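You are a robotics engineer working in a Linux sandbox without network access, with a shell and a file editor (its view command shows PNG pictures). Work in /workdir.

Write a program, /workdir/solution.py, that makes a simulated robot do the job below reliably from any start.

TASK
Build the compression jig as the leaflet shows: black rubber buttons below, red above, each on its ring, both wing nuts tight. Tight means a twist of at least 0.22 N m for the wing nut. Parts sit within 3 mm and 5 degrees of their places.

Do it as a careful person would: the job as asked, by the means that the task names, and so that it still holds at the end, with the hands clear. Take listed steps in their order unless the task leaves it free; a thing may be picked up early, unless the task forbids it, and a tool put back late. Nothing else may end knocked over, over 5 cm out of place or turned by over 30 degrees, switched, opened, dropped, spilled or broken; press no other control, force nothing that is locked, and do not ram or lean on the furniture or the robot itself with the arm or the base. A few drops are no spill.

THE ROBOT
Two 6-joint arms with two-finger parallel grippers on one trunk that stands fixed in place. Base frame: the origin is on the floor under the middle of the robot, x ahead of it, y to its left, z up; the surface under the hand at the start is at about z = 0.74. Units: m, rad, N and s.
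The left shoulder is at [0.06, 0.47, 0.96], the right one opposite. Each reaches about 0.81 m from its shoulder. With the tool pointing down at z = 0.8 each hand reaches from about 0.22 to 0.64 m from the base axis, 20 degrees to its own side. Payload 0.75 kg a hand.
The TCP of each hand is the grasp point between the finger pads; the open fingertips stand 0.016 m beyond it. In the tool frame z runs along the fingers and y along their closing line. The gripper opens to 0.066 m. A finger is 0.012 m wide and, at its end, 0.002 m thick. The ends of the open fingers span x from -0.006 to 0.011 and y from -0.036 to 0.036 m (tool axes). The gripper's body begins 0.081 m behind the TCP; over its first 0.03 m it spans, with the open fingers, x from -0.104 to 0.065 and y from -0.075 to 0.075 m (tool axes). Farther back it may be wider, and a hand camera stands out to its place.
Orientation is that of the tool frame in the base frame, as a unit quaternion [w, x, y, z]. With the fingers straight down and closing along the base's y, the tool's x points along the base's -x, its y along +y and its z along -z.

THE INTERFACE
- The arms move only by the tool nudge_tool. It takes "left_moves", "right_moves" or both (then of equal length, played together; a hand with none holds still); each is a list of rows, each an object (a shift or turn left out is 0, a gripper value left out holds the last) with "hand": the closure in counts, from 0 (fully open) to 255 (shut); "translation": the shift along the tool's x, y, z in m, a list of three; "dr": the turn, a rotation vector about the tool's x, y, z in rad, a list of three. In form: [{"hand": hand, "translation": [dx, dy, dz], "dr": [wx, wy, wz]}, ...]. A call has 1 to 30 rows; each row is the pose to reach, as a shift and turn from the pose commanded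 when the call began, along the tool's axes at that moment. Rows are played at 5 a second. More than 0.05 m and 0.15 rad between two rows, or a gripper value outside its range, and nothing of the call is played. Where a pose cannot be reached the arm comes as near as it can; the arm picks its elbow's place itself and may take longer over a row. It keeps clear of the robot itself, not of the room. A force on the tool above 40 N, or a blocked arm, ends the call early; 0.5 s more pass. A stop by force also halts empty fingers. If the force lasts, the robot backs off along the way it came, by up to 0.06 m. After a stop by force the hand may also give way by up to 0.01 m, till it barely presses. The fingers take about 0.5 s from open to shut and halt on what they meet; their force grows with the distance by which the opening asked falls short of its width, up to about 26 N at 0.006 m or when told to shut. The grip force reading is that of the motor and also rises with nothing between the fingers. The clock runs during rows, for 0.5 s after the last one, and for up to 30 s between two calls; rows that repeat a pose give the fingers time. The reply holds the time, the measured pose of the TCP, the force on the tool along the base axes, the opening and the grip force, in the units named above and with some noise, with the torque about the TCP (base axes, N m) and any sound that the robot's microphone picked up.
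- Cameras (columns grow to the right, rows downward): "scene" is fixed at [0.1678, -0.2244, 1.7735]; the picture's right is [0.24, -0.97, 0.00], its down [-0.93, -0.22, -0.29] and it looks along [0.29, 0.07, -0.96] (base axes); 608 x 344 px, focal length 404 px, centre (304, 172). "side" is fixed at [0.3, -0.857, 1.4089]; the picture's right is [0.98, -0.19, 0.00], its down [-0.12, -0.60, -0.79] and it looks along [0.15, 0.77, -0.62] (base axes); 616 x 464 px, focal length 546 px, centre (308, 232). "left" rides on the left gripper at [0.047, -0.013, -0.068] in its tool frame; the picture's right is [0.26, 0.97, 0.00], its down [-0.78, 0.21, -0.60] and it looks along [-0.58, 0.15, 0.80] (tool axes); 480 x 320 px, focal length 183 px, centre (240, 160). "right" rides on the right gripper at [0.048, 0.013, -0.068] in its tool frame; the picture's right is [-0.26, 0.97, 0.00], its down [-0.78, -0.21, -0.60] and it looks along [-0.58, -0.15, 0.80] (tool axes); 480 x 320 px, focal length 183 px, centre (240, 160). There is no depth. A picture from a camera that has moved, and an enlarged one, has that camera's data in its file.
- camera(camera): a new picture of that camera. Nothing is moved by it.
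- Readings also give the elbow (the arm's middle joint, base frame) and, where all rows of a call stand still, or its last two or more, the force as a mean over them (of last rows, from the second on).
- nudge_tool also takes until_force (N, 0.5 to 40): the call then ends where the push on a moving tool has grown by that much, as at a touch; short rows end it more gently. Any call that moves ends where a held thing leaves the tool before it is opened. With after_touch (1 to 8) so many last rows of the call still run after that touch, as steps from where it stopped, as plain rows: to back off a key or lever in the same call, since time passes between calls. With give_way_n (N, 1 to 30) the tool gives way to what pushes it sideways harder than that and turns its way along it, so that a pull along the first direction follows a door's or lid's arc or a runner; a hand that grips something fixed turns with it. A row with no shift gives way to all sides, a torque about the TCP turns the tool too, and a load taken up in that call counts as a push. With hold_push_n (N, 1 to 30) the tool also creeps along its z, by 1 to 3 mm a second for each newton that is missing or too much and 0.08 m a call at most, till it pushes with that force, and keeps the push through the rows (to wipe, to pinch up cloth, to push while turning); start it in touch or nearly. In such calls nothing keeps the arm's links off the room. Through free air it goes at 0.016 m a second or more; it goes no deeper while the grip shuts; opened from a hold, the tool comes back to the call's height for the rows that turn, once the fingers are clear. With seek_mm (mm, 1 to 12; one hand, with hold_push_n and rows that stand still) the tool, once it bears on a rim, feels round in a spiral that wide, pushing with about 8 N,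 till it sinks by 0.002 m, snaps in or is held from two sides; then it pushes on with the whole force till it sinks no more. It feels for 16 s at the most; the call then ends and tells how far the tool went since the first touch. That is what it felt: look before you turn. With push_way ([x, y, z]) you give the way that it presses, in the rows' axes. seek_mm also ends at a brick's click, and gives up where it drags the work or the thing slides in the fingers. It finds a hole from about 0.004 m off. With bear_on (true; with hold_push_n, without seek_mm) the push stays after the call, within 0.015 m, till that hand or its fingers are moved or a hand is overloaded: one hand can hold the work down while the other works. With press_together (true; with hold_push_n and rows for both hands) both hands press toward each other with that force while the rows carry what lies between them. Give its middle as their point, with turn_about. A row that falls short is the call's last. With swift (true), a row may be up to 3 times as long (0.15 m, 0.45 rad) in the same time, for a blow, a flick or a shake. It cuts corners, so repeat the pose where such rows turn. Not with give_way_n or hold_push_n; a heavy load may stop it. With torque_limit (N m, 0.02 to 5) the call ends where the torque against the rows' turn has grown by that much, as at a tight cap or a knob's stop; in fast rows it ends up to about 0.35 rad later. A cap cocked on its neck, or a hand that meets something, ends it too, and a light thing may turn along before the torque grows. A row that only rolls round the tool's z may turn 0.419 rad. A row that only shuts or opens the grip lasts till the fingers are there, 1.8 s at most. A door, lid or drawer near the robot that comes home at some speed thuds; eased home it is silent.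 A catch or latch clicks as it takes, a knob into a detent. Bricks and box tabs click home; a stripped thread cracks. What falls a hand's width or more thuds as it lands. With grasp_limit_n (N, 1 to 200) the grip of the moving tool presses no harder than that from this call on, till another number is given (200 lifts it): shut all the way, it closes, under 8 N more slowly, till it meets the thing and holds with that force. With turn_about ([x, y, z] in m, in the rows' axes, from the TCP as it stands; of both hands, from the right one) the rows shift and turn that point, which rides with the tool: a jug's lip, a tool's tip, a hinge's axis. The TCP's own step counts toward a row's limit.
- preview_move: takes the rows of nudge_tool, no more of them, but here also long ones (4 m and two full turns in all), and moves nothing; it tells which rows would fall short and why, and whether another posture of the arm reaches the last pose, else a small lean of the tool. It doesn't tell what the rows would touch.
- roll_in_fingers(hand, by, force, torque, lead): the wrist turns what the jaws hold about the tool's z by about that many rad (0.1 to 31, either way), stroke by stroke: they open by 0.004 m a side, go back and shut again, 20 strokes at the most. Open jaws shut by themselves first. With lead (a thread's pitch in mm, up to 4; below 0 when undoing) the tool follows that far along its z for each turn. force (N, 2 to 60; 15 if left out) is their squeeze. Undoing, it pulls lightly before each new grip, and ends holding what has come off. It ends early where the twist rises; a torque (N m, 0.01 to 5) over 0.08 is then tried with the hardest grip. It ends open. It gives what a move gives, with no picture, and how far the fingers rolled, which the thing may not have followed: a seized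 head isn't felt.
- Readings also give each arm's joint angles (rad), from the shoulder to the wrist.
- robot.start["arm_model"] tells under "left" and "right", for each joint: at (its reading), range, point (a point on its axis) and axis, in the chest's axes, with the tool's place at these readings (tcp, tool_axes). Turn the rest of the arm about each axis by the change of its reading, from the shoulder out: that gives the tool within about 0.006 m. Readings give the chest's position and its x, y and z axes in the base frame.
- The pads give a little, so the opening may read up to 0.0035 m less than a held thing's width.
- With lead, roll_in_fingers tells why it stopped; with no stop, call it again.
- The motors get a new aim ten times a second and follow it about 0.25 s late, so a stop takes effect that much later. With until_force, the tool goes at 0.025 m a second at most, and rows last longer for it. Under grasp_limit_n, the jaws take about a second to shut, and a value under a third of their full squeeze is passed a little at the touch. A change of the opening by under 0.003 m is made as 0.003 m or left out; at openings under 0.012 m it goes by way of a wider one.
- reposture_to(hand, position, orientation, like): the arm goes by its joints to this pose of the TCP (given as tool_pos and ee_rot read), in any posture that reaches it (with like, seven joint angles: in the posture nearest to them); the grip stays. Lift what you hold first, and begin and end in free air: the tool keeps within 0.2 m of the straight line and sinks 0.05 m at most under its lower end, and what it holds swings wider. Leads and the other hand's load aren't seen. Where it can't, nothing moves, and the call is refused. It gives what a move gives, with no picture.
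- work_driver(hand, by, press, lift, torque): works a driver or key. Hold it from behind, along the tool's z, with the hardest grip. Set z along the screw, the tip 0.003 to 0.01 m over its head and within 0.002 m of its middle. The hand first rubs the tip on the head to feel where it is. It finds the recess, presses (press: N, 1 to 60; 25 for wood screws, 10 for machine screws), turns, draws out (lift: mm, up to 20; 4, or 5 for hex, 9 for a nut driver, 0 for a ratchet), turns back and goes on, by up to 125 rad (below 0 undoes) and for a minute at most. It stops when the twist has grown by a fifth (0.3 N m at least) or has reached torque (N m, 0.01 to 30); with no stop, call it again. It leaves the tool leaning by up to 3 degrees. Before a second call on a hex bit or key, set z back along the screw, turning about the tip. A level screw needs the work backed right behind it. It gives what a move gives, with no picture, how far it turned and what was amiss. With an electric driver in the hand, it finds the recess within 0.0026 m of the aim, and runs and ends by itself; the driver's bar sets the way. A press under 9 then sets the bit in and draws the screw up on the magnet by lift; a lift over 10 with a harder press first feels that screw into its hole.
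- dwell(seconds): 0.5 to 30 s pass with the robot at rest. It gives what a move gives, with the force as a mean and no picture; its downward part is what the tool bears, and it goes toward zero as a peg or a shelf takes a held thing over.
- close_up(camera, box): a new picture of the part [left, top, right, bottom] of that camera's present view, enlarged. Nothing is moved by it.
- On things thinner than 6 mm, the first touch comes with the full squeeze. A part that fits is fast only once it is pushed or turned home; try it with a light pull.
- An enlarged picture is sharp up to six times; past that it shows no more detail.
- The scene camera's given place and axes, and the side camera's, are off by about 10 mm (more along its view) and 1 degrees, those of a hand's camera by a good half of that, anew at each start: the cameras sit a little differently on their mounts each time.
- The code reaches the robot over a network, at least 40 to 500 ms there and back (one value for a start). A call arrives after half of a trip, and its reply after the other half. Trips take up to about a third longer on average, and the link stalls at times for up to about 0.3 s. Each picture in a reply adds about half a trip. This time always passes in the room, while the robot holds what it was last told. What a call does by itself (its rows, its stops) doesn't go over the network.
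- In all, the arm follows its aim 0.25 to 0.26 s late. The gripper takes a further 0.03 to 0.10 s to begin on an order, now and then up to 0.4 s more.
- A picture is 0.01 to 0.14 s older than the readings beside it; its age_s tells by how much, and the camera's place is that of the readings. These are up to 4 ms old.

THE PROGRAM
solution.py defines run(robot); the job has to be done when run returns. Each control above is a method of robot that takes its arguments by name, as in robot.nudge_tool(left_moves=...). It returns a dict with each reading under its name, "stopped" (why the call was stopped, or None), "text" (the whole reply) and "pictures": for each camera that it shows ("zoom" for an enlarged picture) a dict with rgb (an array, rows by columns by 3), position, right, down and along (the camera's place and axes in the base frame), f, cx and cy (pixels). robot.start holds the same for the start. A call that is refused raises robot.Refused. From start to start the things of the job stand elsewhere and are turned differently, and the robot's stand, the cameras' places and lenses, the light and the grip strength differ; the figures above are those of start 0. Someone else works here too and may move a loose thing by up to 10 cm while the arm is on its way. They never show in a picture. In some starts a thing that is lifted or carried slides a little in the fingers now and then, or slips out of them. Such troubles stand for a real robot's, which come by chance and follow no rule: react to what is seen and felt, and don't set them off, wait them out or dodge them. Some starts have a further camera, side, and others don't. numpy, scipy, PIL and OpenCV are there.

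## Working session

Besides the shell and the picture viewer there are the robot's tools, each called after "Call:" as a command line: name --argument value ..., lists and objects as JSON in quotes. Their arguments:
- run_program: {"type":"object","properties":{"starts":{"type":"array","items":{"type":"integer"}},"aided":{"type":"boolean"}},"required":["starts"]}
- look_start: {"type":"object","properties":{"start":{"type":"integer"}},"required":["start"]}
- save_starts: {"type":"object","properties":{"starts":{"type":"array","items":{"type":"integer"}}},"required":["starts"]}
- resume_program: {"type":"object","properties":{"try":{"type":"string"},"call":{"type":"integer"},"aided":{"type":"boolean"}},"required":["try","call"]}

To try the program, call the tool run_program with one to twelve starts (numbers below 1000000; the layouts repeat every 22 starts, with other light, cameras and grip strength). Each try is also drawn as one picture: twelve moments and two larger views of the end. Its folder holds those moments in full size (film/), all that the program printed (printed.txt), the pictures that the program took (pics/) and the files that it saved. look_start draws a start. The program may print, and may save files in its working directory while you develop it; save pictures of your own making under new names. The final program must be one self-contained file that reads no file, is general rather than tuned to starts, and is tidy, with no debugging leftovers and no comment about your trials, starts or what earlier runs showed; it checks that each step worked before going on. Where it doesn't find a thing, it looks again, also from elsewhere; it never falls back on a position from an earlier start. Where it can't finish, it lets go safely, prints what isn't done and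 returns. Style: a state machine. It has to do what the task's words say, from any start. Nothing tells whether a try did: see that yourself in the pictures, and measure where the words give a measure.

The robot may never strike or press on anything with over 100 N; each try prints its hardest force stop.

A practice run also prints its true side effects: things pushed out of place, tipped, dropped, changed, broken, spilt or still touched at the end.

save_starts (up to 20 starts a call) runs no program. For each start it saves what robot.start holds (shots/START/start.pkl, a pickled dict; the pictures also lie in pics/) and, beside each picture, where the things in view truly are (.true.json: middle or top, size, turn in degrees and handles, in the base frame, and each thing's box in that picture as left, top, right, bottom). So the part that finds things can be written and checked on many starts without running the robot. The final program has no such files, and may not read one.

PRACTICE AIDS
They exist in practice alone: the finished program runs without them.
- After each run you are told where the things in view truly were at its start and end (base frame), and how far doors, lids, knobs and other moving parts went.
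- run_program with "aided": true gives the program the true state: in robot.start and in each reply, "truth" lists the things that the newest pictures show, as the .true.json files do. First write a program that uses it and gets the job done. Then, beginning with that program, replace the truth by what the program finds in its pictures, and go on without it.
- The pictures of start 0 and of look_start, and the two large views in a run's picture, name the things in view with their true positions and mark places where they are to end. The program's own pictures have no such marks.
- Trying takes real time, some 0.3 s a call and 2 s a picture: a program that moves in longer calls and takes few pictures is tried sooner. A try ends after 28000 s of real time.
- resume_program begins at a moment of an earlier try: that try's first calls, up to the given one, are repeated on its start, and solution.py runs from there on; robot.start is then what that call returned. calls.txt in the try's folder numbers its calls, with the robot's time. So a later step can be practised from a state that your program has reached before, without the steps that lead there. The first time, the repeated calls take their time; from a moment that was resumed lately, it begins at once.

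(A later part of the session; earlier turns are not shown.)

```bash
cd /workdir && cat src/20_arm.py && cat dev/trace.py
```

```text
# ---------------------------------------------------------------- the arms

UPPER_ARM, ELBOW_BEND, FOREARM, HAND_LENGTH = 0.30585, 0.19596, 0.300, 0.19975
LEAST_BEND = 0.16
FLANGE = spin(1, PI / 2)
DOWN = np.diag([-1.0, 1.0, -1.0])
JOINT_LOW = np.array([-2.9, -1.7, 0.12, -2.9, 0.20, -2.95])
JOINT_HIGH = np.array([2.9, 1.21, 2.9, 2.9, 2.10, 2.95])
WRIST, SHORT_REACH = [3, 4, 5], [1, 3, 4, 5]
FULL_OPENING = 0.066
FINGERTIP = np.array([3.4, 0, 15.05]) * MM
NOMINAL_MOUNT = {
    "left": pose([47.6 * MM, -12.6 * MM, -68.5 * MM],
                 proper([[.2563, -.7759, -.5765], [.9666, .2059, .1526], [0, -.5963, .8027]])),
    "right": pose([47.4 * MM, 12.7 * MM, -67.4 * MM],
                  proper([[-.2563, -.7757, -.5767], [.9666, -.2056, -.1530], [0, -.5967, .8025]]))}


class Chain:
    """Kinematics of one arm; joint vectors and poses may be stacks."""

    def __init__(self, side):
        self.sign = 1 if side == "right" else -1
        self.shoulder = np.array([0.06, -0.47 * self.sign, 0.96])

    def links(self, q):
        """Elbow, wrist centre and tool pose."""
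        q, s = np.asarray(q, float), self.sign
        heading = spin(2, s * q[..., 0])
        elbow = self.shoulder + UPPER_ARM * (heading @ spin(1, q[..., 1] + ELBOW_BEND))[..., 2]
        forearm = heading @ spin(1, q[..., 1] + q[..., 2] - PI / 2)
        wrist = elbow + FOREARM * forearm[..., 0]
        R = forearm @ spin(0, s * q[..., 3]) @ spin(1, q[..., 4]) @ spin(0, s * q[..., 5]) @ FLANGE
        return elbow, wrist, pose(wrist + HAND_LENGTH * R[..., 2], R)

    def forward(self, q):
        return self.links(q)[2]

    def inverse(self, T):
        """Joints for a tool pose, elbow up; for a pose out of reach, those that come nearest."""
        s = self.sign
        w = T[..., :3, 3] - HAND_LENGTH * T[..., :3, 2] - self.shoulder
        d = norm(w, axis=-1)
        heading = np.arctan2(w[..., 1], w[..., 0])
        rise = np.arcsin(w[..., 2] / d)
        d = np.minimum(d, (UPPER_ARM + FOREARM) * np.cos(LEAST_BEND / 2 - 0.005))
        upper = np.arccos(np.clip((UPPER_ARM ** 2 + d * d - FOREARM ** 2) / (2 * UPPER_ARM * d), -1, 1))
        lower = np.arccos(np.clip((FOREARM ** 2 + d * d - UPPER_ARM ** 2) / (2 * FOREARM * d), -1, 1))
        lift, pitch = PI / 2 - rise - upper - ELBOW_BEND, lower - rise
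        M = np.swapaxes(spin(2, heading) @ spin(1, pitch), -1, -2) @ T[..., :3, :3] @ FLANGE.T
        return np.stack([s * heading, lift, pitch + PI / 2 - lift,
                         s * np.arctan2(M[..., 1, 0], -M[..., 2, 0]),
                         np.arccos(np.clip(M[..., 0, 0], -1, 1)),
                         s * np.arctan2(M[..., 0, 1], M[..., 0, 2])], -1)

    def weight_torques(self, q, payload):
        """Roughly the torque (N m) that gravity puts on each joint."""
        elbow, wrist, tool = self.links(q + np.vstack([np.zeros(6), 1e-5 * np.eye(6)]))
        hand = tool[:, 2] @ [-0.01, 0, -0.12, 1]
        energy = 9.81 * (0.85 * elbow[:, 2] + 0.44 * wrist[:, 2] + 0.72 * hand + payload * tool[:, 2, 3])
        return (energy[0] - energy[1:]) / 1e-5


class Slack:
    """Learns how far each soft joint rests from its aim: offset, sag under load and friction."""

    def __init__(self):
        self.state = np.array([[0, 0, 6], [0, 2.6, 15], [0, 3.8, 7.5], [0, 24, 3], [0, 14, 2], [0, 0, 3]]) * 1e-3
        spread = np.array([[2, 0, 3], [3, 1, 5], [3, 1, 3], [3, 20, 2], [3, 20, 2], [3, 0, 2]]) * 1e-3
        self.covariance = np.array([np.diag(s ** 2) for s in spread])

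    @staticmethod
    def terms(torques, way):
        return np.c_[np.ones(6), torques, -way]

    def lag(self, torques, way):
        return (self.state * self.terms(torques, way)).sum(1)

    def learn(self, torques, way, lag, joints, drift):
        for j, h in zip(np.flatnonzero(joints), self.terms(torques, way)[joints]):
            P = self.covariance[j] + np.diag([drift ** 2, 1e-9, 1e-8])
            gain = P @ h / (h @ P @ h + 0.002 ** 2)
            self.state[j] += gain * np.clip(lag[j] - h @ self.state[j], -0.012, 0.012)
            self.covariance[j] = P - np.outer(gain, h @ P)


class Arm:
    """One arm. Its public poses and joints are true ones: readings plus calibrated offsets."""

    def __init__(self, robot, side):
        self.robot, self.side, self.chain, self.slack = robot, side, Chain(side), Slack()
        self.offsets = np.zeros(6)
        self.mount = NOMINAL_MOUNT[side].copy()
        self.opening, self.payload, self.free_twists = FULL_OPENING, 0.0, [0.15]
        self.wide = robot.camera(camera=side)["pictures"][side]
        self.take(robot.start)
        self.aim = self.read.copy()
        self.aim_known = False

    # readings

    def take(self, reply):
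        """Fuses the coarse joint readings with the finer reading of the tool's place."""
        self.reply = reply
        w, x, y, z = self.reading("ee_rot")
        tool = pose(self.reading("tool_pos"), Rotation.from_quat([x, y, z, w]).as_matrix())
        joints = self.reading("joint angles")[[0, 1, 3, 4, 5, 6]]
        weights = np.array([5, 5, 5, 1, 1, 1])
        miss, J = jacobian(lambda q: difference(self.chain.forward(q), tool) * weights, joints)
        self.read = joints - np.linalg.solve(J.T @ J + np.eye(6), J.T @ miss)

    def reading(self, name):
        return np.array(self.reply[f"{self.side}_{name}"], float)

    @property
    def q(self):
        return self.read + self.offsets

    @property
    def tool(self):
        return self.chain.forward(self.q)

    @property
    def width(self):
        return float(self.reading("grip_width"))

    def reaches(self, q, margin=0.0):
        read = q - self.offsets
        stretched = q[..., 2] < ELBOW_BEND + LEAST_BEND + margin
        return ((read > JOINT_LOW) & (read < JOINT_HIGH)).all(-1) & ~stretched

    # motion

    def play(self, aims, opening=None, **options):
        """Sends joint aims as rows; returns why the robot stopped early, if it did."""
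        if opening is not None:
            self.opening = float(np.clip(opening, 0, FULL_OPENING))
        counts = int(round(255 * (1 - self.opening / FULL_OPENING)))
        for first in range(0, len(aims), 30):
            batch = np.array(aims[first:first + 30])
            steps = inv(self.chain.forward(self.aim)) @ self.chain.forward(batch)
            rows = [{"translation": S[:3, 3].tolist(), "dr": rot_log(S[:3, :3]).tolist(), "hand": counts}
                    for S in steps]
            self.take(self.robot.nudge_tool(**{f"{self.side}_moves": rows}, **options))
            self.aim = batch[-1]
            if self.reply["stopped"]:
                self.aim, self.aim_known = self.read.copy(), False
                return self.reply["stopped"]
        return None

    def aim_for(self, read, way=np.zeros(6)):
        """The aim under which the joints come to these readings when they move that way."""
        return read - self.slack.lag(self.chain.weight_torques(read, self.payload), way)

    def spaced(self, waypoints, pace, turn):
        """Joint rows from here through the waypoints, eased at both ends."""
        knots = np.vstack([self.q, waypoints])
        dense = np.vstack([np.linspace(a, b, 8, endpoint=False) for a, b in zip(knots, knots[1:])] + [knots[-1]])
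        tools = self.chain.forward(dense)
        shifts = norm(np.diff(tools[:, :3, 3], axis=0), axis=1)
        turns = norm(rot_log(np.swapaxes(tools[:-1, :3, :3], 1, 2) @ tools[1:, :3, :3]), axis=1)
        length = np.r_[0, np.cumsum(np.maximum(shifts / pace, turns / turn) + 1e-9)]
        count = int(length[-1] + 0.6) + 1
        steps = np.ones(count)
        steps[-1] = 0.4
        marks = np.cumsum(steps) / steps.sum() * length[-1]
        return np.array([np.interp(marks, length, dense[:, j]) for j in range(6)]).T

    def follow(self, waypoints, pace=0.03, turn=0.11, opening=None, free=True, relax=True, **options):
        """Moves through joint waypoints, leading each joint by its sag and friction."""
        start = self.read
        path = self.spaced(waypoints, pace, turn) - self.offsets
        way, aims = np.zeros(6), []
        for before, after in zip(np.vstack([start, path]), path):
            way = np.where(abs(after - before) > 1e-4, np.sign(after - before), way)
            if not aims:
                aims.append(self.aim_for(before, 0.7 * way))
            aims.append(self.aim_for(after, way))
        push = aims[-1]
        aims.append(push)
        if relax:
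            aims.append(self.aim_for(path[-1]))
        known = self.aim_known
        if turn > 0.12:
            options["swift"] = True
        stopped = self.play(self.bridged(aims, turn + 0.03), opening, **options)
        blocked = (self.tool - self.chain.forward(path[-1] + self.offsets))[2, 3] > 5 * MM and self.tool[2, 3] < 0.84
        if free and not stopped and not blocked:
            last = path[-1] - np.vstack([start, path])[max(len(path) - 3, 0)]
            moved = (last * way > 0.002) & ((self.read - start) * way > 0.001) | (last * way > 0.01)
            if known:
                drift = 0.0004 + 0.002 * min(norm(self.read - start), 1)
                self.slack.learn(self.chain.weight_torques(path[-1], self.payload), way, self.read - push, moved, drift)
            else:
                self.aim = self.aim + (self.read - path[-1]) * moved
        return stopped

    def bridged(self, aims, turn):
        """The aims, with rows added wherever a step would be too long for the robot."""
        rows, before = [], self.aim
        for aim in aims:
            step = difference(self.chain.forward(aim), self.chain.forward(before))
            count = int(max(norm(step[:3]) / 0.046, norm(step[3:]) / turn)) + 1
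            rows += list(np.linspace(before, aim, count + 1)[1:])
            before = aim
        return rows

    def line(self, goal, start=None):
        """Joint waypoints for a straight move of the tool."""
        start = self.tool if start is None else start
        step = difference(goal, start)
        count = int(max(norm(step[:3]) / 0.02, norm(step[3:]) / 0.2)) + 1
        return self.chain.inverse(np.array([twisted(start, step * k / count) for k in range(1, count + 1)]))

    def move(self, goal, **options):
        path = self.line(goal)
        if norm(difference(self.chain.forward(self.limited(path[-1])), goal)[:3]) > 12 * MM:
            raise Setback(f"the {self.side} arm cannot reach its goal")
        self.go(self.limited(path), **options)

    def limited(self, q):
        """The joints q, unwound to the side where the arm is now and kept within their ranges."""
        path = np.unwrap(np.vstack([self.q, q]), axis=0)[1:].reshape(np.shape(q))
        return np.clip(path - self.offsets, JOINT_LOW - 0.08, JOINT_HIGH + 0.08 * (np.arange(6) != 1)) + self.offsets

    def go(self, waypoints, **options):
        """Like follow, for moves that nothing should stop."""
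        stopped = self.follow(waypoints, **options)
        if stopped:
            raise Setback(f"the {self.side} arm was stopped: {stopped}")

    def travel(self, goal, relief, cloud, margin, **options):
        """Goes along a line in joint space, raised so that a cloud of points on the hand clears the relief."""
        if not self.aim_known:
            self.repose(self.q)
        end = self.chain.inverse(goal)
        line = np.linspace(self.q, end, int(abs(end - self.q).max() / 0.03) + 3)
        tools = self.chain.forward(line)
        points = carry(tools, cloud)
        clear = relief.clearance(points, coarse=True)
        near_ends = [max(clear[k], 4 * MM) + norm(points - points[k], axis=-1).max(1) / 3 for k in (0, -1)]
        lift = np.maximum(np.minimum(margin, np.minimum(*near_ends)) - clear, 0)
        way = np.r_[0, np.cumsum(norm(np.diff(points, axis=0), axis=-1).max(1))]
        lift = (lift - np.maximum(abs(way - way[:, None]) - 25 * MM, 0)).max(1)
        lift = np.minimum(np.maximum.accumulate(lift), np.maximum.accumulate(lift[::-1])[::-1])
        raised = line + wrap(self.chain.inverse(shifted(tools, lift[:, None] * UP)) - line)
        self.go(self.limited(np.vstack([raised, end])), **options)

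    def repose(self, q):
        """Goes to the joints q by the robot's own move, after which the aim is known exactly."""
        aim = self.aim_for(q - self.offsets)
        T = self.chain.forward(aim)
        x, y, z, w = Rotation.from_matrix(T[:3, :3]).as_quat().tolist()
        self.take(self.robot.reposture_to(hand=self.side, position=T[:3, 3].tolist(), orientation=[w, x, y, z],
                                          like=np.insert(aim, 2, 0).tolist()))
        self.aim, self.aim_known = aim, not self.reply["stopped"]

    def miss(self, goal, point, q=None):
        """How far a point of the tool is from where the goal puts it, and the turn that is left."""
        tool = self.chain.forward(self.q if q is None else q)
        return difference(tool @ pose(point), goal @ pose(point))

    def nudge(self, goal, point, joints, **options):
        """A small move with few joints: the sticky ones stay, at the price of a little lean."""
        weights = np.array([1, 1, 0.3, 0.004, 0.004, 0.07])
        q, chosen = self.q.copy(), np.eye(6)[joints]
        for _ in range(2):
            miss, J = jacobian(lambda x: self.miss(goal, point, q + x @ chosen) * weights, np.zeros(len(joints)))
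            q -= np.linalg.solve(J.T @ J + 1e-7 * np.eye(len(joints)), J.T @ miss) @ chosen
        self.go([self.limited(q)], **options)

    def settle(self, goal, point=FINGERTIP, within=0.5 * MM, height=1.5 * MM, tries=6, **options):
        """Brings a point of the tool to where the goal puts it; the wrist does the last bit."""
        for _ in range(tries):
            miss = self.miss(goal, point)
            if norm(miss[:2]) > 3 * MM or norm(miss[3:5]) > 1.5 * DEG:
                self.move(goal, **options)
            elif abs(miss[2]) > height:
                self.nudge(goal, point, SHORT_REACH, **options)
            elif norm(miss[:2]) > within or abs(miss[5]) > within / 0.1:
                self.nudge(shifted(goal, UP * miss[2]), point, WRIST, **options)
            else:
                break

    def roll(self, angle):
        """Turns the hand clockwise, seen from behind, with the last joint alone."""
        angles = np.linspace(0, self.chain.sign * angle, int(abs(angle) / 0.33) + 2)[1:]
        stopped = self.play(self.aim + np.outer(angles, np.eye(6)[5]), swift=True)
        if stopped:
            raise Setback(f"the {self.side} hand was stopped: {stopped}")

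    def grip(self, opening, rows=3, **options):
        self.play([self.aim] * rows, opening, **options)
        return self.width

    def shut(self, force):
        """Shuts the fingers with this force, and returns their opening once they have come to rest."""
        width = self.grip(0, 1, grasp_limit_n=force)
        for _ in range(4):
            if width - self.grip(0, 1) < 0.4 * MM:
                break
            width = self.width
        return self.width

    # pictures

    def look(self, point, radius, tool=None):
        """A picture from the hand camera, enlarged round a ball, in the frame where the tool has this pose."""
        tool = self.tool if tool is None else tool
        box = zoom_box(self.wide, carry(inv(tool @ self.mount), point), radius)
        picture = self.robot.close_up(camera=self.side, box=box)["pictures"]["zoom"]
        return View(picture, tool @ self.mount, [(finger_shapes(self.width)[1], tool)])


# ================= dev trace =================
import pickle, time, traceback
np.set_printoptions(precision=1, suppress=True, linewidth=200)
KIND = dict(brass='spacer', thick='washer', red='red', black='black', wing='nut', pressure='plate', compression='base')
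G = dict(t=0.0, calls=0, truth=[], n=0, builder=None)
class Tap:
    def __init__(s, r): s.r = r; s.Refused = r.Refused; s.start = r.start
    def __getattr__(s, name):
        f = getattr(s.r, name)
        def g(**k):
            out = f(**k); G['calls'] += 1; G['t'] = out.get('time', G['t'])
            for h in ('left', 'right'):
                if h + '_moves' in k or k.get('hand') == h:
                    r = lambda n, m=1, d=2: (np.array(out[h + '_' + n]) * m).round(d).tolist()
                    print(G['calls'], '%.1f' % G['t'], h[0], len(k.get(h + '_moves', [])), 'p', r('tool_pos', 1e3, 1), 'F', r('wrist_force'), 'T', r('wrist_torque'), 'w', r('grip_width', 1e3), 'q', r('joint angles', 1, 3), (out['stopped'] or '')[:90], file=FULL, flush=True)
            if out.get('pictures'): G['truth'] = out.get('truth') or []
            if out.get('stopped'): say('  STOP', name, out['stopped'])
            if 'sound' in out.get('text', '').lower() or 'thud' in out.get('text', ''): say('  SOUND', [l for l in out['text'].split('\n') if 'ound' in l or 'thud' in l])
            if 'short' in out.get('text', ''): say('  SHORT', [l[:200] for l in out['text'].split('\n') if 'short' in l])
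            return out
        return g
LOG, FULL = open('trace.txt', 'a'), open('full.txt', 'a')
def say(*a): print('%4.0f #%d' % (G['t'], G['calls']), *a, file=LOG, flush=True)
def err(kind, T):
    c = [t for t in G['truth'] if KIND.get(t['name'].split()[0]) == kind]
    if not c: return ''
    t = min(c, key=lambda t: norm(T[:3, 3] - t['centre'])); e = (T[:3, 3] - t['centre']) * 1e3
    if kind == 'base': return 'err%s yaw%.1f' % (e[:2], wrap(yaw_of(T) / DEG - t['yaw'], 90))
    return 'err%s tilt%.0f/%.0f' % (e, lean_of(T) / DEG, min(t['tilt'], 180 - t['tilt'])) if norm(e) < 40 else 'notruth'
def shot(name, v, items, others=()):
    im = v.rgb.copy(); G['n'] += 1
    for (shape, T), c in zip(items, [(255, 0, 0), (0, 200, 0), (0, 0, 255)] * 9):
        for u in v.outline(shape, T, others, gap=6)[1]: im[int(u[1] + .5):int(u[1] + 2.5), int(u[0] + .5):int(u[0] + 2.5)] = c
    cv2.imwrite('s%04d_%s.jpg' % (G['calls'], name), im[..., ::-1])
    VIEWS.append((G['calls'], name, v.camera, v.f, v.centre, [(T) for _, T in items], G['truth'], [(name_of(s), T) for s, T in others], v.blockers[0][1], LAST['width'], LAST.get('base')))
VIEWS = []
def name_of(shape): return ([k for k, s in SHAPES.items() if s is shape] + ['x'])[0]
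def wrapf(owner, name, after=None, before=None):
    f = owner[name] if isinstance(owner, dict) else getattr(owner, name)
    def g(*a, **k):
        if before: before(*a, **k)
        out = f(*a, **k)
        if after: after(out, *a, **k)
        return out
    g.__name__ = name
    owner.__setitem__(name, g) if isinstance(owner, dict) else setattr(owner, name, g)
LAST = {}
def _look(v, arm, *a, **k): LAST['width'] = arm.width; LAST['view'] = v; LAST['fits'] = []
wrapf(Arm, 'look', _look)
def _fit(out, self, sights, *a, **k): self.others = sights[0][2]; LAST.setdefault('fits', []).append(self)
wrapf(Fit, '__init__', _fit)
def best(T=None):
    F = [f for f in LAST['fits'] if T is None or np.allclose(f.pose[:3, :3], T[:3, :3])] or LAST['fits']
    return max(F, key=lambda f: f.trust) if F else None
def seen(tag, kind, T=None, extra=''):
    f = best(T)
    if f is None: say('  ', tag, kind, 'NO FIT'); shot(tag + '_' + kind, LAST['view'], []); return
    shot(tag + '_' + kind, LAST['view'], [(SHAPES[kind], f.pose)], f.others)
    say('  ', tag, kind, 'trust%.2f' % f.trust, extra or '%s %s' % (f.pose[:3, 3] * 1e3, err(kind, f.pose)))
def guarded(owner, name, report):
    f = getattr(owner, name)
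    def g(*a, **k):
        try: out = f(*a, **k)
        except Setback: report(None, *a, **k); raise
        report(out, *a, **k); return out
    setattr(owner, name, g)
guarded(Builder, 'sight_base', lambda o, b, arm, *a: seen('base', 'base', o) or o is None or LAST.__setitem__('base', o))
guarded(Builder, 'sight_loose', lambda o, b, arm, t: seen('loose', t.kind, t.pose))
guarded(Builder, 'sight_seated', lambda o, b, arm, base, s: seen('seated', s.kind, None, o and 'off%s %s' % ((carry(inv(base), o.place) - s.place) * 1e3, err(s.kind, o.pose))))
guarded(Builder, 'sight_nut', lambda o, b, arm, base, s: seen('nut', 'nut', None, o is not None and 'foot %.1f inbase%s yaw%.0f %s' % (s.corners[:, 2].min() * 1e3, carry(inv(base), o[:3, 3]) * 1e3, yaw_of(s.pose) / DEG, err('nut', o))))
def _roll(o, arm, a):
    if arm.width > .03: return
    tz = arm.reading('wrist_torque')[2]; x = ''
    if tz > .24 and OPTS.get('watch', 1):
        b = G['builder']; seat = b.slack_nuts()[0]; v = arm.look(carry(b.bench.base.pose, seat.place), .06); B = LAST['base']
        fb = best_fit(v, SHAPES['base'], [B @ pose(seat.place * [1, 0, 0], spin(2, -k * 4 * DEG)) @ pose(-seat.place * [1, 0, 0]) for k in range(8)], .004, [.003] * 3 + [.01, .01, .1], b.obstructions(arm, arm.tool))
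        shot('roll', v, [(SHAPES['base'], fb.pose)]); x = 'base yaw %.1f (%.2f) true %s' % (wrap(yaw_of(fb.pose) - yaw_of(B)) / DEG, fb.trust, [(t['name'][:4], t['yaw']) for t in G['truth'] if t['name'][:4] in ('wing', 'comp')])
    say('     roll %.0f' % (a / DEG), 'Tz', tz, 'q6 %.0f lag %.3f' % (arm.q[5] / DEG, arm.aim[5] - arm.read[5]), 'w%.1f' % (arm.width * 1e3), x)
wrapf(Arm, 'roll', _roll)
def _held(o, l, *a):
    if o is None: return say('   held: width', l.arm.width * 1e3)
    seen('held', l.kind, None, 'H%s pitch%.0f w%.1f %s%s' % (l.held[:3, 3] * 1e3, l.grip.angle(l.held) / DEG, l.arm.width * 1e3, err(l.kind, l.pose),
         ' inbase%s' % (carry(inv(LAST['base']), carry(l.arm.tool, l.foot)) * 1e3) if 'base' in LAST and norm(l.pose[:3, 3] - LAST['base'][:3, 3]) < .12 else ''))
guarded(Load, 'sight', _held)
wrapf(Calibration, 'add_view', lambda o, c, arm: seen('cal', 'base', None, '%s off%s mount%s res%.1f %s' % (arm.side, arm.offsets * 1e3, difference(arm.mount, NOMINAL_MOUNT[arm.side])[:3] * 1e3, abs(c.misses(c.solution)[27:]).max() if c.sightings else -1, err('base', c.base))))
def _take(b, arm, grip, tool, t): say('   take', t.kind, arm.side, 'grip', GRIPS[t.kind].index(grip), 'lean%.0f' % (np.arcsin(tool[2, 0]) / DEG), 'q', arm.chain.inverse(tool)); LAST['tool'] = tool
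wrapf(Builder, 'take', before=_take)
def _shut(o, arm, f):
    if f < 12 or 8 < arm.width * 1e3 < 13: v = arm.look(FINGERTIP, 28 * MM, pose()); shot('shut_nut', v, [])
wrapf(Arm, 'shut', _shut)
wrapf(Arm, 'shut', lambda o, arm, f: say('   shut w%.1f' % (o * 1e3), 'miss', arm.miss(LAST['tool'], FINGERTIP)[:3] * 1e3 if 'tool' in LAST else ''))
def _settle(o, arm, goal, point=FINGERTIP, **k): say('   settled', arm.miss(goal, point) * [1e3, 1e3, 1e3, 57, 57, 57])
wrapf(Arm, 'settle', _settle)
_follow = Arm.follow
MOVES = []
def _fol(arm, waypoints, **k):
    start, aim0, st = arm.read.copy(), arm.aim.copy(), arm.slack.state.copy(); out = _follow(arm, waypoints, **k)
    MOVES.append(dict(call=G['calls'], side=arm.side, start=start, aim0=aim0, goal=np.array(waypoints)[-1] - arm.offsets, read=arm.read.copy(), aim=arm.aim.copy(), k=k, slack=st, payload=arm.payload, known=arm.aim_known, n=len(waypoints), offsets=arm.offsets.copy()))
    return out
Arm.follow = _fol
def _survey(o, b, *a):
    say('   survey', len(b.loose), [(t.kind, (t.place * 1e3).round().tolist(), e) for t in b.loose for e in [round(lean_of(t.pose) / DEG)] if e > 5 or t.place[2] < .755 or len(b.loose) < 6], 'base', state_of(b.base.pose) * [1e3, 1e3, 57.3])
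wrapf(Bench, 'survey', _survey)
def snapshot(b):
    keep = [(o, o.robot) for o in [b, b.bench] + b.arms]
    for o, _ in keep: o.robot = None
    try:
        import io
        class P(pickle.Pickler):
            def persistent_id(s, o):
                if isinstance(o, Shape) and name_of(o) != 'x': return ('shape', name_of(o))
                if isinstance(o, Grip):
                    for k, gs in GRIPS.items():
                        if o in gs: return ('grip', k, gs.index(o))
                if isinstance(o, type) and o.__name__ in globals() and globals()[o.__name__] is o and o.__module__ == Builder.__module__: return ('class', o.__name__)
        f = io.BytesIO(); route = b.route; b.route = None; wides = [a.wide for a in b.arms]; replies = [a.reply for a in b.arms]
        for a in b.arms: a.wide = {k: (v if k != 'rgb' else np.broadcast_to(np.uint8(0), (320, 480, 0))) for k, v in a.wide.items()}; a.reply = {k: v for k, v in a.reply.items() if k != 'pictures'}
        P(f).dump(b); b.route = route
        for a, w, r in zip(b.arms, wides, replies): a.wide, a.reply = w, r
        open('snap%04d.pkl' % G['calls'], 'wb').write(f.getvalue())
    except Exception as e: say('nosnap', repr(e))
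    for o, r in keep: o.robot = r
def restore(data):
    import io
    class U(pickle.Unpickler):
        def persistent_load(s, p): return SHAPES[p[1]] if p[0] == 'shape' else GRIPS[p[1]][p[2]] if p[0] == 'grip' else globals()[p[1]]
    return U(io.BytesIO(data)).load()
def _state(name):
    def before(b):
        say(name.upper(), *([b.bench.open_seats()[0].kind] if name == 'choose' and b.bench.open_seats() else []))
        if name == 'choose': snapshot(b)
        if name == 'drag': say('   ', b.pull[0].side, 'shift', b.pull[3] * 1e3, 'from', state_of(b.bench.base.pose) * [1e3, 1e3, 57.3]); LAST['tool'] = b.pull[1]
        if name in ('seat', 'set_down'): say('    lean%.0f' % (np.arcsin(b.planned[2, 0]) / DEG), 'q', b.load.arm.chain.inverse(b.planned))
        if name == 'recover' and b.setbacks > OPTS.get('setbacks', 99): raise KeyboardInterrupt
        if name == 'choose' and len(b.bench.built) >= OPTS.get('built', 99): raise KeyboardInterrupt
    wrapf(Builder, name, before=before)
for _n in 'survey calibrate choose drag fetch set_down seat inspect screw search recover finish give_up'.split(): _state(_n)
_init = Setback.__init__
Setback.__init__ = lambda s, m: (_init(s, m), say('!! SETBACK', m))[0]
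OPTS = {}
_open = Bench.open_seats
Bench.open_seats = lambda s: [x for x in _open(s) if x.kind in getattr(s, 'only', [x.kind])]
Bench.missing = lambda s, kind: sum(x.kind == kind for x in _open(s))
def run(robot):
    tap = Tap(robot); t0 = time.process_time()
    try:
        if 'snap' in OPTS:
            import base64, zlib
            b = restore(zlib.decompress(base64.b64decode(OPTS['snap']))); G['calls'] = OPTS['call']
            for o in [b, b.bench] + b.arms: o.robot = tap
            for a in b.arms: a.wide['rgb'] = np.zeros((320, 480, 3), np.uint8)
            b.survey = lambda first=[1]: (b.__dict__.pop('survey'), b.choose)[1]
        else:
            b = Builder(tap); mode = OPTS.get('modes', {}).get(int(round(robot.start['left_tool_pos'][0] * 1e3)), OPTS.get('mode'))
            if mode == 'tips': b.choose = lambda: tips_choose(b)
            elif mode: b.bench.only = mode.split()
        G['builder'] = b; b.run()
    except KeyboardInterrupt: say('STOPPED BY OPTS')
    except Exception: say(traceback.format_exc()); print('CRASH')
    say('END cpu %.0f' % (time.process_time() - t0)); pickle.dump(VIEWS, open('views.pkl', 'wb')); pickle.dump(MOVES, open('moves.pkl', 'wb'))
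```

```bash
cd /workdir && cat src/60_plan.py
```

```text
# ---------------------------------------------------------------- planning how to hold and move a part

LEAN_STEP = 5 * DEG
LEANS = np.arange(-11, 8) * LEAN_STEP
REGRASP_COST = 3.0


def finger_points(opening):
    """Points on the lower parts of both fingers, in the tool's frame."""
    return np.array([(x, side * (opening / MM / 2 + y), 15.05 - back)
                     for back in (0, 3, 7, 12, 18, 26, 36, 48, 62)
                     for x in np.linspace(-1.6 - 0.363 * back, 8.4 + 0.191 * back, 3)
                     for y in (0.44 + 0.1 * back, 2 + 0.462 * back) for side in (1, -1)]) * MM


def body_points(side):
    """Points on the gripper's body, its camera and the wrist, in the tool's frame."""
    across = np.linspace(-75, 75, 11)
    body = [(x, y, -81) for x in np.linspace(-104, 65, 12) for y in across]
    rear = [(x, y, z) for x, z in ((-118, -111), (-118, -140), (65, -111)) for y in across]
    lens = NOMINAL_MOUNT[side][:3, 3] + np.array([4.5, 0, -6]) * MM
    camera = lens + 12 * MM * np.vstack([UP, unit(headings(60)[..., 0] + UP), headings(90)[..., 0]])
    return np.vstack([np.array(body + rear) * MM, camera, circle(-0.2 * UP, 0.045, 1)[::2, :3]])


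class Grip:
    """A way to hold a kind of part (lengths in mm, angles in degrees).

    The fingers close along the part's direction `closing`, or across its axis if that is None, and always level.
    Their tips go `sink` below the part's point `at`, or up to `give` less where something is in the way.
    They must not point along `shun`, where they would reach across the rest of the part.
    The part may be let go up to `tip` degrees off a pose of rest, and then drops into it.
    A grip that `rights` its part takes it lying on its side, and puts it down nearly upright.
    """

    def __init__(self, width, force, sink, give, tip, closing=None, reference=2, at=(0, 0, 0), shun=(0, 0, 0), slant=8,
                 play=4.5, gap=0.8, middle=3.4, corner=4.5, two_faced=True, seats=True, rights=False, cost=0.0):
        self.width, self.opening = width * MM, min(width + 2 * play, 62) * MM
        self.sink, self.give, self.gap, self.at = sink * MM, give * MM, gap * MM, np.array(at) * MM
        self.force, self.tip, self.slant, self.shun = force, tip * DEG, slant * DEG, np.array(shun, float)
        self.closing, self.reference, self.middle, self.corner = closing, reference, middle * MM, corner * MM
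        self.period, self.seats, self.rights, self.cost = PI if two_faced else 2 * PI, seats, rights, cost
        self.fingers, self.press = finger_points(self.opening), 3 * MM * (gap < 0)

    def angle(self, held):
        """How far the part is pitched in the fingers; held is its pose in the tool's frame."""
        return wrap(np.arctan2(held[..., 0, self.reference], -held[..., 2, self.reference]), self.period)

    def settled(self, held):
        """The pose in the tool's frame to which the shutting fingers bring a part."""
        if self.closing is None:
            now, then = held[:3, 2], unit(held[:3, 2] * [1, 0, 1])
        else:
            now = unit(held[:3, :3] @ self.closing)
            then = np.array([0, np.sign(now[1]), 0])
        turned = rot_exp(np.cross(now, then)) @ held[:3, :3]
        return pose(carry(held, self.at) * [1, 0, 1] - turned @ self.at, turned)

    def candidates(self, poses, leans):
        """Tool poses for a part at each of these poses, and the number of the pose that each is for."""
        if self.closing is None:
            axes = poses[:, :3, 2]
            downhill = np.where(lean_of(poses) > self.slant / 2, np.arctan2(axes[:, 1], axes[:, 0]), 0)
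            yaws = downhill[:, None] + np.arange(24) * 15 * DEG
            fitting = abs(spin(2, yaws)[..., 1] @ axes[:, :, None])[..., 0] < np.sin(self.slant)
        else:
            axes = poses[:, :3, :3] @ self.closing
            yaws = np.arctan2(axes[:, 1], axes[:, 0])[:, None] + [PI / 2, -PI / 2]
            fitting = np.repeat(abs(axes[:, 2:]) < np.sin(self.slant), 2, axis=1)
        which = np.repeat(np.nonzero(fitting)[0], len(leans))
        leans, yaws = (grid.ravel() for grid in np.meshgrid(leans, yaws[fitting]))
        R = spin(2, yaws) @ spin(1, leans) @ DOWN
        along = self.middle - self.corner * np.clip(np.sin(leans) / 0.45, -1, 1)
        contact = np.stack([along, 0 * along, 0 * along + FINGERTIP[2]], -1)
        corner_drop = 5 * MM * abs(np.sin(leans)) + (along - FINGERTIP[0]) * np.sin(leans)
        places = carry(poses[which], self.at[None])[:, 0] - (R @ contact[..., None])[..., 0]
        allowed = (poses[which, :3, :3] @ self.shun * R[..., 2]).sum(1) < 0.2
        return pose(places + UP * (corner_drop - self.sink)[:, None], R)[allowed], which[allowed]

    def rightings(self, shape):
        """For each pitch in the fingers: its angle, the cost, and the tool's pose relative to the upright part.

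        The part is tilted, just enough for the hand to clear the board, and drops upright when it is let go.
        """
        helds = inv(self.candidates(pose(R=LYING[None]), LEANS)[0]) @ pose(R=LYING)
        tilts = np.arange(0, 36, 3) * DEG
        parts = pose(R=rot_exp((tilts[:, None, None] * headings(10)[..., 0]).reshape(-1, 3)))
        floor = shape.corners[:, 2].min()
        parts[:, 2, 3] = floor - carry(parts, shape.corners)[..., 2].min(1)
        body, found = np.vstack([body_points("left"), body_points("right")]), []
        for held in helds:
            tools = parts @ inv(held)
            room, drop = (carry(tools, points)[..., 2].min(1) - floor for points in (body, self.fingers))
            cost = (lean_of(parts) / (20 * DEG)) ** 2 + np.maximum(4 - room / (4 * MM), 0) + np.maximum(2 - drop / MM, 0)
            if cost.min() < 5:
                found.append((self.angle(held), cost.min(), tools[cost.argmin()]))
        return map(np.array, zip(*found))

    def rate(self, arm, tools, relief, lift):
        """The cost of each tool pose, infinite if it is out of reach or blocked, and the poses raised clear."""
        cost, tools = np.full(len(tools), np.inf), tools.copy()
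        q, high = arm.chain.inverse(tools), arm.chain.inverse(shifted(tools, UP * lift))
        good = arm.reaches(q, 0.08) & arm.reaches(high, 0.04) & (abs(q[:, 5] - high[:, 5]) < 1)
        q, fingers = q[good], carry(tools[good], self.fingers)
        rise = np.maximum(self.gap - relief.clearance(fingers), 0)
        crowded = np.clip(self.gap - rise - relief.clearance(fingers, coarse=True), 0, 5 * MM)
        room = rise + relief.clearance(carry(tools[good], body_points(arm.side)), coarse=True)
        bend = np.minimum(q[:, 2], high[good, 2]) - ELBOW_BEND
        cost[good] = np.where(
            (rise <= self.give) & (room > 4 * MM),
            self.cost + (lean_of(tools[good]) / (30 * DEG)) ** 2 + rise / min(self.give, 3 * MM) * (self.sink > 0) + crowded / (8 * MM)
            + np.maximum(1.5 - room / (12 * MM), 0) + 2.5 * np.maximum(0.55 - bend, 0)
            + 0.3 * q[:, 3] ** 2 + 0.04 * q[:, 5] ** 2 + 2 * np.maximum(abs(q[:, 5]) - 2.5, 0)
            + 15 * np.maximum(q[:, 1] - JOINT_HIGH[1] + 0.12, 0), np.inf)
        tools[good, 2, 3] += rise
        return cost, tools


BUTTON_GRIP = Grip(29, 14, sink=5.3, give=4.3, tip=50)
GRIPS = {
    "black": [BUTTON_GRIP], "red": [BUTTON_GRIP],
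    "spacer": [Grip(22, 18, sink=3.8, give=4.5, tip=50, play=4)],
    "washer": [Grip(23, 18, sink=2.2, give=1.8, tip=15, play=4)],
    "plate": [Grip(50, 200, sink=6.5, give=4, tip=0, closing=(0, 1, 0), two_faced=False)],
    "nut": [Grip(16, 15, sink=2, give=1.5, tip=10, closing=(0, 1, 0), at=(0, 0, -5), middle=0.8, play=6,
                 two_faced=False),
            Grip(40, 6, sink=8.5, give=5, tip=5, closing=(1, 0, 0), at=(0, 0, 2), slant=22, gap=-0.5,
                 two_faced=False, seats=False, rights=True, cost=4.0),
            *[Grip(11.5, 15, sink=6, give=5, tip=5, closing=(0.82, 0, -0.57 * s), at=(15 * s, 0, 3),
                   shun=(0.57 * s, 0, 0.82), slant=23, play=3.5, corner=2.5, two_faced=False, seats=False, rights=True)
              for s in (1, -1)],
            Grip(11, 15, sink=1.5, give=2, tip=20, closing=(0, 0, 1), reference=0, at=(0, 0, -5), slant=15, play=4,
                 two_faced=False, seats=False, cost=1.0)]}
TABLE_SIZE = 2, max(map(len, GRIPS.values())), round(2 * PI / LEAN_STEP)
STUD_GRIP = Grip(8, 200, sink=0, give=45, tip=0, play=9, gap=9, corner=0)


class Holds:
    """All the workable ways for the arms to hold a part at some poses; arrays with one entry for each way."""

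    def __init__(self, arms, kind, poses, relief, lift=45 * MM, seating=False, righting=False):
        columns = []
        for number, grip in enumerate(GRIPS[kind]):
            if seating and not grip.seats:
                continue
            if not grip.seats:
                usable = np.flatnonzero(poses[:, 2, 2] < 0.9)
                tools, which = grip.candidates(poses[usable], LEANS)
                which = usable[which]
            else:
                tools, which = grip.candidates(poses, np.zeros(1) if seating and kind == "nut" else LEANS)
            angles = grip.angle(np.swapaxes(tools[:, :3, :3], 1, 2) @ poses[which, :3, :3])
            ways = [(tools, which, angles, 0.0)]
            if righting and grip.rights:
                upright = np.flatnonzero(poses[:, 2, 2] > 0.9)
                for angle, cost, tool in zip(*grip.rightings(SHAPES[kind])):
                    ways.append((poses[upright] @ tool, upright, np.full(len(upright), angle),
                                 cost - 0.8 * (lean_of(tool) / (30 * DEG)) ** 2))
            for tools, which, angles, extra in ways:
                for index, arm in enumerate(arms):
                    cost, raised = grip.rate(arm, tools, relief, lift)
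                    rows = (cost + extra, raised, which, angles, np.full(len(cost), index), np.full(len(cost), number))
                    columns.append([row[np.isfinite(cost)] for row in rows])
        self.cost, self.tools, self.which, self.angle, self.arm, self.grip = map(np.concatenate, zip(*columns))
        self.key = self.arm, self.grip, np.round(self.angle / LEAN_STEP).astype(int)

    def table(self, extra=0.0):
        """The least cost for each arm, grip and pitch in the fingers."""
        least = np.full(TABLE_SIZE, np.inf)
        np.minimum.at(least, self.key, self.cost + extra)
        return least


def tipping_cost(angle, grip):
    return np.where(abs(angle) < grip.tip + 0.6 * LEAN_STEP, (angle / (25 * DEG)) ** 2, np.inf)


class Route:
    """How to get one kind of part to a goal: at once, or by way of rests on the board where it is gripped anew.

    With no goal, any rest will do.
    """

    def __init__(self, arms, bench, kind, goal, chance, keep_out=(), ignore=()):
        self.arms, self.bench, self.kind, self.goal, self.chance = arms, bench, kind, goal, chance
        self.grips, relief = GRIPS[kind], bench.relief(without=ignore if len(ignore) == 1 else ())
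        self.poses = self.rest_poses(Relief(bench.furniture() + [bench.base] + bench.loose + list(keep_out)))
        self.rests = Holds(arms, kind, self.poses, relief, righting=True)
        self.to_go = np.full(TABLE_SIZE, np.inf)
        self.value = 2.0 * (lean_of(self.poses) > 1)
        if goal is None:
            self.to_go = self.by_rest()
            return
        goals = goal[None] @ pose(R=headings(15, 180) if kind == "nut" else np.eye(3)[None])
        lift = 45 * MM if kind in BUTTONS else BASE_TOP + (STUD_TOP + 25) * MM - goal[2, 3]
        self.ends = Holds(arms, kind, goals, relief, lift, seating=True)
        self.to_go = self.ends.table()
        for _ in range(3):
            self.value = np.full(len(self.poses), np.inf)
            np.minimum.at(self.value, self.rests.which, self.rests.cost + self.to_go[self.rests.key])
            self.to_go = np.minimum(self.to_go, self.by_rest())

    def rest_poses(self, relief):
        """Poses of rest on free spots all over the board."""
        room = cv2.distanceTransform((abs(relief.fine - BOARD_TOP) < MM).astype(np.uint8), cv2.DIST_L2, 5) * MM
        free = np.argwhere(room[::4, ::4] > min(SHAPES[self.kind].radius + 14 * MM, 70 * MM)) * 4
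        spots = list(free[self.chance.integers(len(free), size=1)]) if len(free) else []
        apart = np.full(len(free), np.inf)
        while 0 < len(spots) < 30:
            apart = np.minimum(apart, norm(free - spots[-1], axis=1))
            spots.append(free[apart.argmax()])
        turns = {"nut": [*headings(30), *headings(30) @ LYING], "plate": headings(30, 180)}
        poses = np.array([laid(self.kind, R, spot * MM + Relief.CORNER, BOARD_TOP)
                          for spot in spots for R in turns.get(self.kind, [np.eye(3)])]).reshape(-1, 4, 4)
        if self.kind == "plate":
            rim = BOARD_RIM.outline(UP, 40 * MM)[:, [1, 0, 2]] * [0.09, 0.03, 0] / [*BOARD_HALF[::-1], 1]
            poses = poses[(abs(relief.under(carry(poses, rim), coarse=True) - BOARD_TOP) < MM).all(1)]
        return poses

    def by_rest(self):
        """The cost to go for a part in the hand that is first put down."""
        table = self.rests.table(REGRASP_COST + self.value[self.rests.which])
        for number, grip in enumerate(self.grips):
            table[:, number] = np.min([np.roll(table[:, number], k, -1) + tipping_cost(k * LEAN_STEP, grip)
                                       for k in range(-10, 11)], axis=0)
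        return table

    def turning_cost(self, holds):
        """Prefers holds that leave each hand turned much as it is."""
        now = np.array([arm.tool for arm in self.arms])[holds.arm]
        return 0.04 * norm(now[:, :3, :3] - holds.tools[:, :3, :3], axis=(1, 2))

    def pick(self, thing, failed=(), ready=None):
        """The cost, arm, grip and tool pose of the best way to pick a thing up.

        Ways that failed are avoided, and those near the pose of an arm that stands ready are preferred.
        """
        holds = Holds(self.arms, self.kind, thing.pose[None], self.bench.relief(without=[thing]))
        cost = holds.cost + self.to_go[holds.key] + self.turning_cost(holds)
        if ready:
            near = norm(holds.tools[:, :3, :3] - ready.tool[:3, :3], axis=(1, 2)) < 0.5
            cost -= 0.7 * near * (holds.arm == self.arms.index(ready))
        for tool in failed:
            cost += 1.5 * (norm(holds.tools - tool, axis=(1, 2)) < 0.5) * (norm(thing.place - tool[:3, 3]) < 0.04)
        if not np.isfinite(cost).any():
            return np.inf, None, None, None
        best = cost.argmin()
        return cost[best], self.arms[holds.arm[best]], self.grips[holds.grip[best]], holds.tools[best]

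    def put(self, arm, grip, held):
        """The tool pose in which to let go of a held part, and its pose of rest, or None if that is the goal."""
        choices = []
        for holds in [self.rests] + ([] if self.goal is None else [self.ends]):
            off = wrap(holds.angle - grip.angle(held), grip.period)
            if holds is self.rests:
                cost = (holds.cost + REGRASP_COST + self.value[holds.which].clip(None, 50)
                        + np.minimum(tipping_cost(off, grip), 20 + abs(off) / DEG))
            else:
                cost = holds.cost + np.where(abs(off) < 9 * DEG, (off / (4 * DEG)) ** 2, np.inf)
            cost[(holds.arm != self.arms.index(arm)) | (holds.grip != self.grips.index(grip))] = np.inf
            if np.isfinite(cost).any():
                best = (cost + self.turning_cost(holds)).argmin()
                rest = self.poses[holds.which[best]] if holds is self.rests else None
                choices.append((cost[best], len(choices), holds.tools[best], rest))
        if not choices:
            raise Setback(f"there is nowhere to put the {self.kind} as it is held")
        return min(choices)[2:]


# ---------------------------------------------------------------- planning where to slide the base

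def state_of(base):
    return np.array([base[0, 3], base[1, 3], yaw_of(base)])


def base_at(states):
    return pose(np.concatenate([states[..., :2], np.full_like(states[..., :1], BASE_TOP)], -1), spin(2, states[..., 2]))


def direction(angle):
    return np.stack([np.cos(angle), np.sin(angle)], -1)


def dragged(states, ends, shifts, trail):
    """States (x, y, yaw) of the base after one stud (end 1 or -1) is drawn straight; it follows like a trailer."""
    ahead = states[..., 2] + PI * (ends < 0)
    hitch = states[..., :2] + STUD_X * MM * direction(ahead) + shifts
    off = wrap(ahead - np.arctan2(shifts[..., 1], shifts[..., 0]))
    turn = 2 * np.arctan(np.tan(off / 2) * np.exp(-norm(shifts, axis=-1) / trail)) - off
    return np.concatenate([hitch - STUD_X * MM * direction(ahead + turn), (states[..., 2] + turn)[..., None]], -1)


class Site:
    """Judges places for the base by the arms' reach, and plans drags that bring it to a good one."""

    TRAILS = (0.15, 0.11, 0.22)

    def __init__(self, arms, bench):
        self.bench, self.start = bench, state_of(bench.base.pose)
        self.shoulders = np.array([arm.chain.shoulder[:2] for arm in arms])
        self.nut_shoulder, self.plate_shoulder = self.nearest("peg"), self.nearest("risers")
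        self.fixed = np.array([(*carry(t.pose, [x * MM, 0, 0])[:2], radius * MM) for t in bench.fixtures
                               for x, radius in {"risers": [(x, 29) for x in range(-66, 67, 22)],
                                                 "peg": [(0, 13)]}.get(t.kind, ())]).reshape(-1, 3)
        self.movable = [thing for thing in bench.loose if thing.kind not in STANDS]
        self.discs = np.array([(*t.place[:2], t.shape.radius) for t in self.movable]).reshape(-1, 3)

    def nearest(self, kind):
        places = [t.place[:2] for t in self.bench.fixtures if t.kind == kind] or [self.start[:2]]
        return self.shoulders[norm(self.shoulders - np.mean(places, 0), axis=1).argmin()]

    def overhang(self, states):
        local = carry(inv(self.bench.board.pose), base_at(states)[..., :3, 3])
        return (abs(local[..., :2]) - BOARD_HALF).max(-1)

    def shortfall(self, states):
        """By how much (m) the base is too far for turning the nuts or lowering the plates, or too near an edge."""
        axis = direction(states[..., 2])
        studs = [states[..., :2] + axis * x * MM for x in STUDS]
        wrists = [states[..., :2] + axis * lean for lean in (-0.05, 0.05)]
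        return np.max([*[norm(stud - self.nut_shoulder, axis=-1) - 0.578 for stud in studs],
                       *[BEAM_FRONT + 0.075 - stud[..., 0] for stud in studs],
                       np.minimum(*[norm(wrist - self.plate_shoulder, axis=-1) for wrist in wrists]) - 0.585,
                       self.overhang(states) + 0.03], axis=0)

    @staticmethod
    def gaps(states, discs):
        """Distances from the base's slab to discs (x, y, radius)."""
        offsets, axis = discs[:, :2] - states[..., None, :2], direction(states[..., None, 2])
        along, across = (offsets * axis).sum(-1), offsets[..., 0] * axis[..., 1] - offsets[..., 1] * axis[..., 0]
        return np.hypot(np.maximum(abs(along) - 0.095, 0), np.maximum(abs(across) - 0.035, 0)) - discs[:, 2]

    def sweep(self, ends, shifts, trail):
        """States along plans of drags: plan, drag, moment."""
        states, moments = np.tile(self.start, (len(ends), 1)), []
        for k in range(ends.shape[1]):
            moments.append(dragged(states[:, None], ends[:, k, None],
                                   shifts[:, k, None] * np.linspace(0, 1, 7)[:, None], trail))
            states = moments[-1][:, -1]
        return np.stack(moments, 1)

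    def cost(self, ends, shifts):
        swept = np.stack([self.sweep(ends, shifts, trail) for trail in self.TRAILS], 3)
        wanted = np.minimum(self.gaps(self.start, self.fixed) - 2 * MM, 12 * MM)
        scrape = np.maximum(wanted - self.gaps(swept, self.fixed).min((1, 2, 3)), 0).sum(-1)
        in_the_way = (self.gaps(swept, self.discs).min((1, 2, 3)) < 8 * MM).sum(-1)
        edge = np.maximum(self.overhang(swept).max((1, 2, 3)) - max(self.overhang(self.start) + 3 * MM, -0.025), 0)
        states = swept[:, :, [0, -1], 0]
        ahead = direction(states[..., 2]) * ends[..., None, None]
        hitches = states[..., :2] + ahead * STUD_X * MM
        reach = norm(hitches[..., None, :] - self.shoulders, axis=-1).max(2).min(-1)
        pushing = np.maximum(-(ahead[:, :, 0] * unit(shifts)).sum(-1) - 0.2, 0)
        return (150 * np.maximum(self.shortfall(states[:, -1, -1]) + 10 * MM, 0) + 600 * (scrape + edge)
                + 1.2 * in_the_way + (1 + 4 * norm(shifts, axis=-1) + 6 * pushing
                                      + 8 * np.maximum(reach - 0.58, 0) + 100 * np.maximum(reach - 0.66, 0)).sum(1))

    def plans(self, chance):
        """Plans of one to three drags, the best first: ends, shifts and the states that the base goes through."""
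        found = []
        for count in (1, 2, 3):
            ends, shifts = chance.choice([-1, 1], (900, count)), chance.normal(0, 0.08, (900, count, 2))
            for scatter in (0.04, 0.025, 0.015, 0.01, 0.005, 0.003):
                best = np.repeat(self.cost(ends, shifts).argsort()[:25], 16)
                noise = chance.normal(0, scatter, (len(best), count, 2))
                noise[::16] = 0
                ends, shifts = ends[best], shifts[best] + noise
            cost = self.cost(ends, shifts)
            found += [(cost[k], ends[k], shifts[k]) for k in cost.argsort()[:40:10]]
        return [(ends, shifts, np.vstack([self.sweep(ends[None], shifts[None], t).reshape(-1, 3) for t in self.TRAILS]))
                for _, ends, shifts in sorted(found, key=lambda plan: plan[0])]

    def in_the_way(self, states):
        return [t for t, gap in zip(self.movable, self.gaps(states, self.discs).min(0)) if gap < 8 * MM]

    def stud_hold(self, arms, end, shift):
        """The arm and tool pose with which a stud can be gripped and drawn all the way, or None."""
        first = base_at(self.start) @ pose([end * STUD_X * MM, 0, 0])
        tools, totals = STUD_GRIP.candidates(first[None], LEANS)[0], []
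        reliefs = []
        for share in (0, 0.5, 1):
            base = Thing("base", base_at(dragged(self.start, end, share * shift, self.TRAILS[0])))
            stack = [Thing(seat.kind, base.pose @ seat.pose) for seat in self.bench.built]
            reliefs.append((share, Relief(self.bench.furniture() + self.bench.loose + [base] + stack)))
        for arm in arms:
            raised = STUD_GRIP.rate(arm, tools, reliefs[0][1], 75 * MM)[1]
            cost = sum(STUD_GRIP.rate(arm, shifted(raised, np.r_[share * shift, 0]), relief, 75 * MM)[0]
                       for share, relief in reliefs)
            rolls = [arm.chain.inverse(shifted(raised, np.r_[share * shift, 0]))[:, 5] for share in (0, 1)]
            cost += 1.5 * abs(raised[:, :2, 0] @ unit(shift)) + np.where(abs(rolls[0] - rolls[1]) < 2, 0, np.inf)
            totals.append((cost.min(), len(totals), arm, raised[cost.argmin()]))
        return min(totals)[2:] if np.isfinite(min(totals)[0]) else None
```

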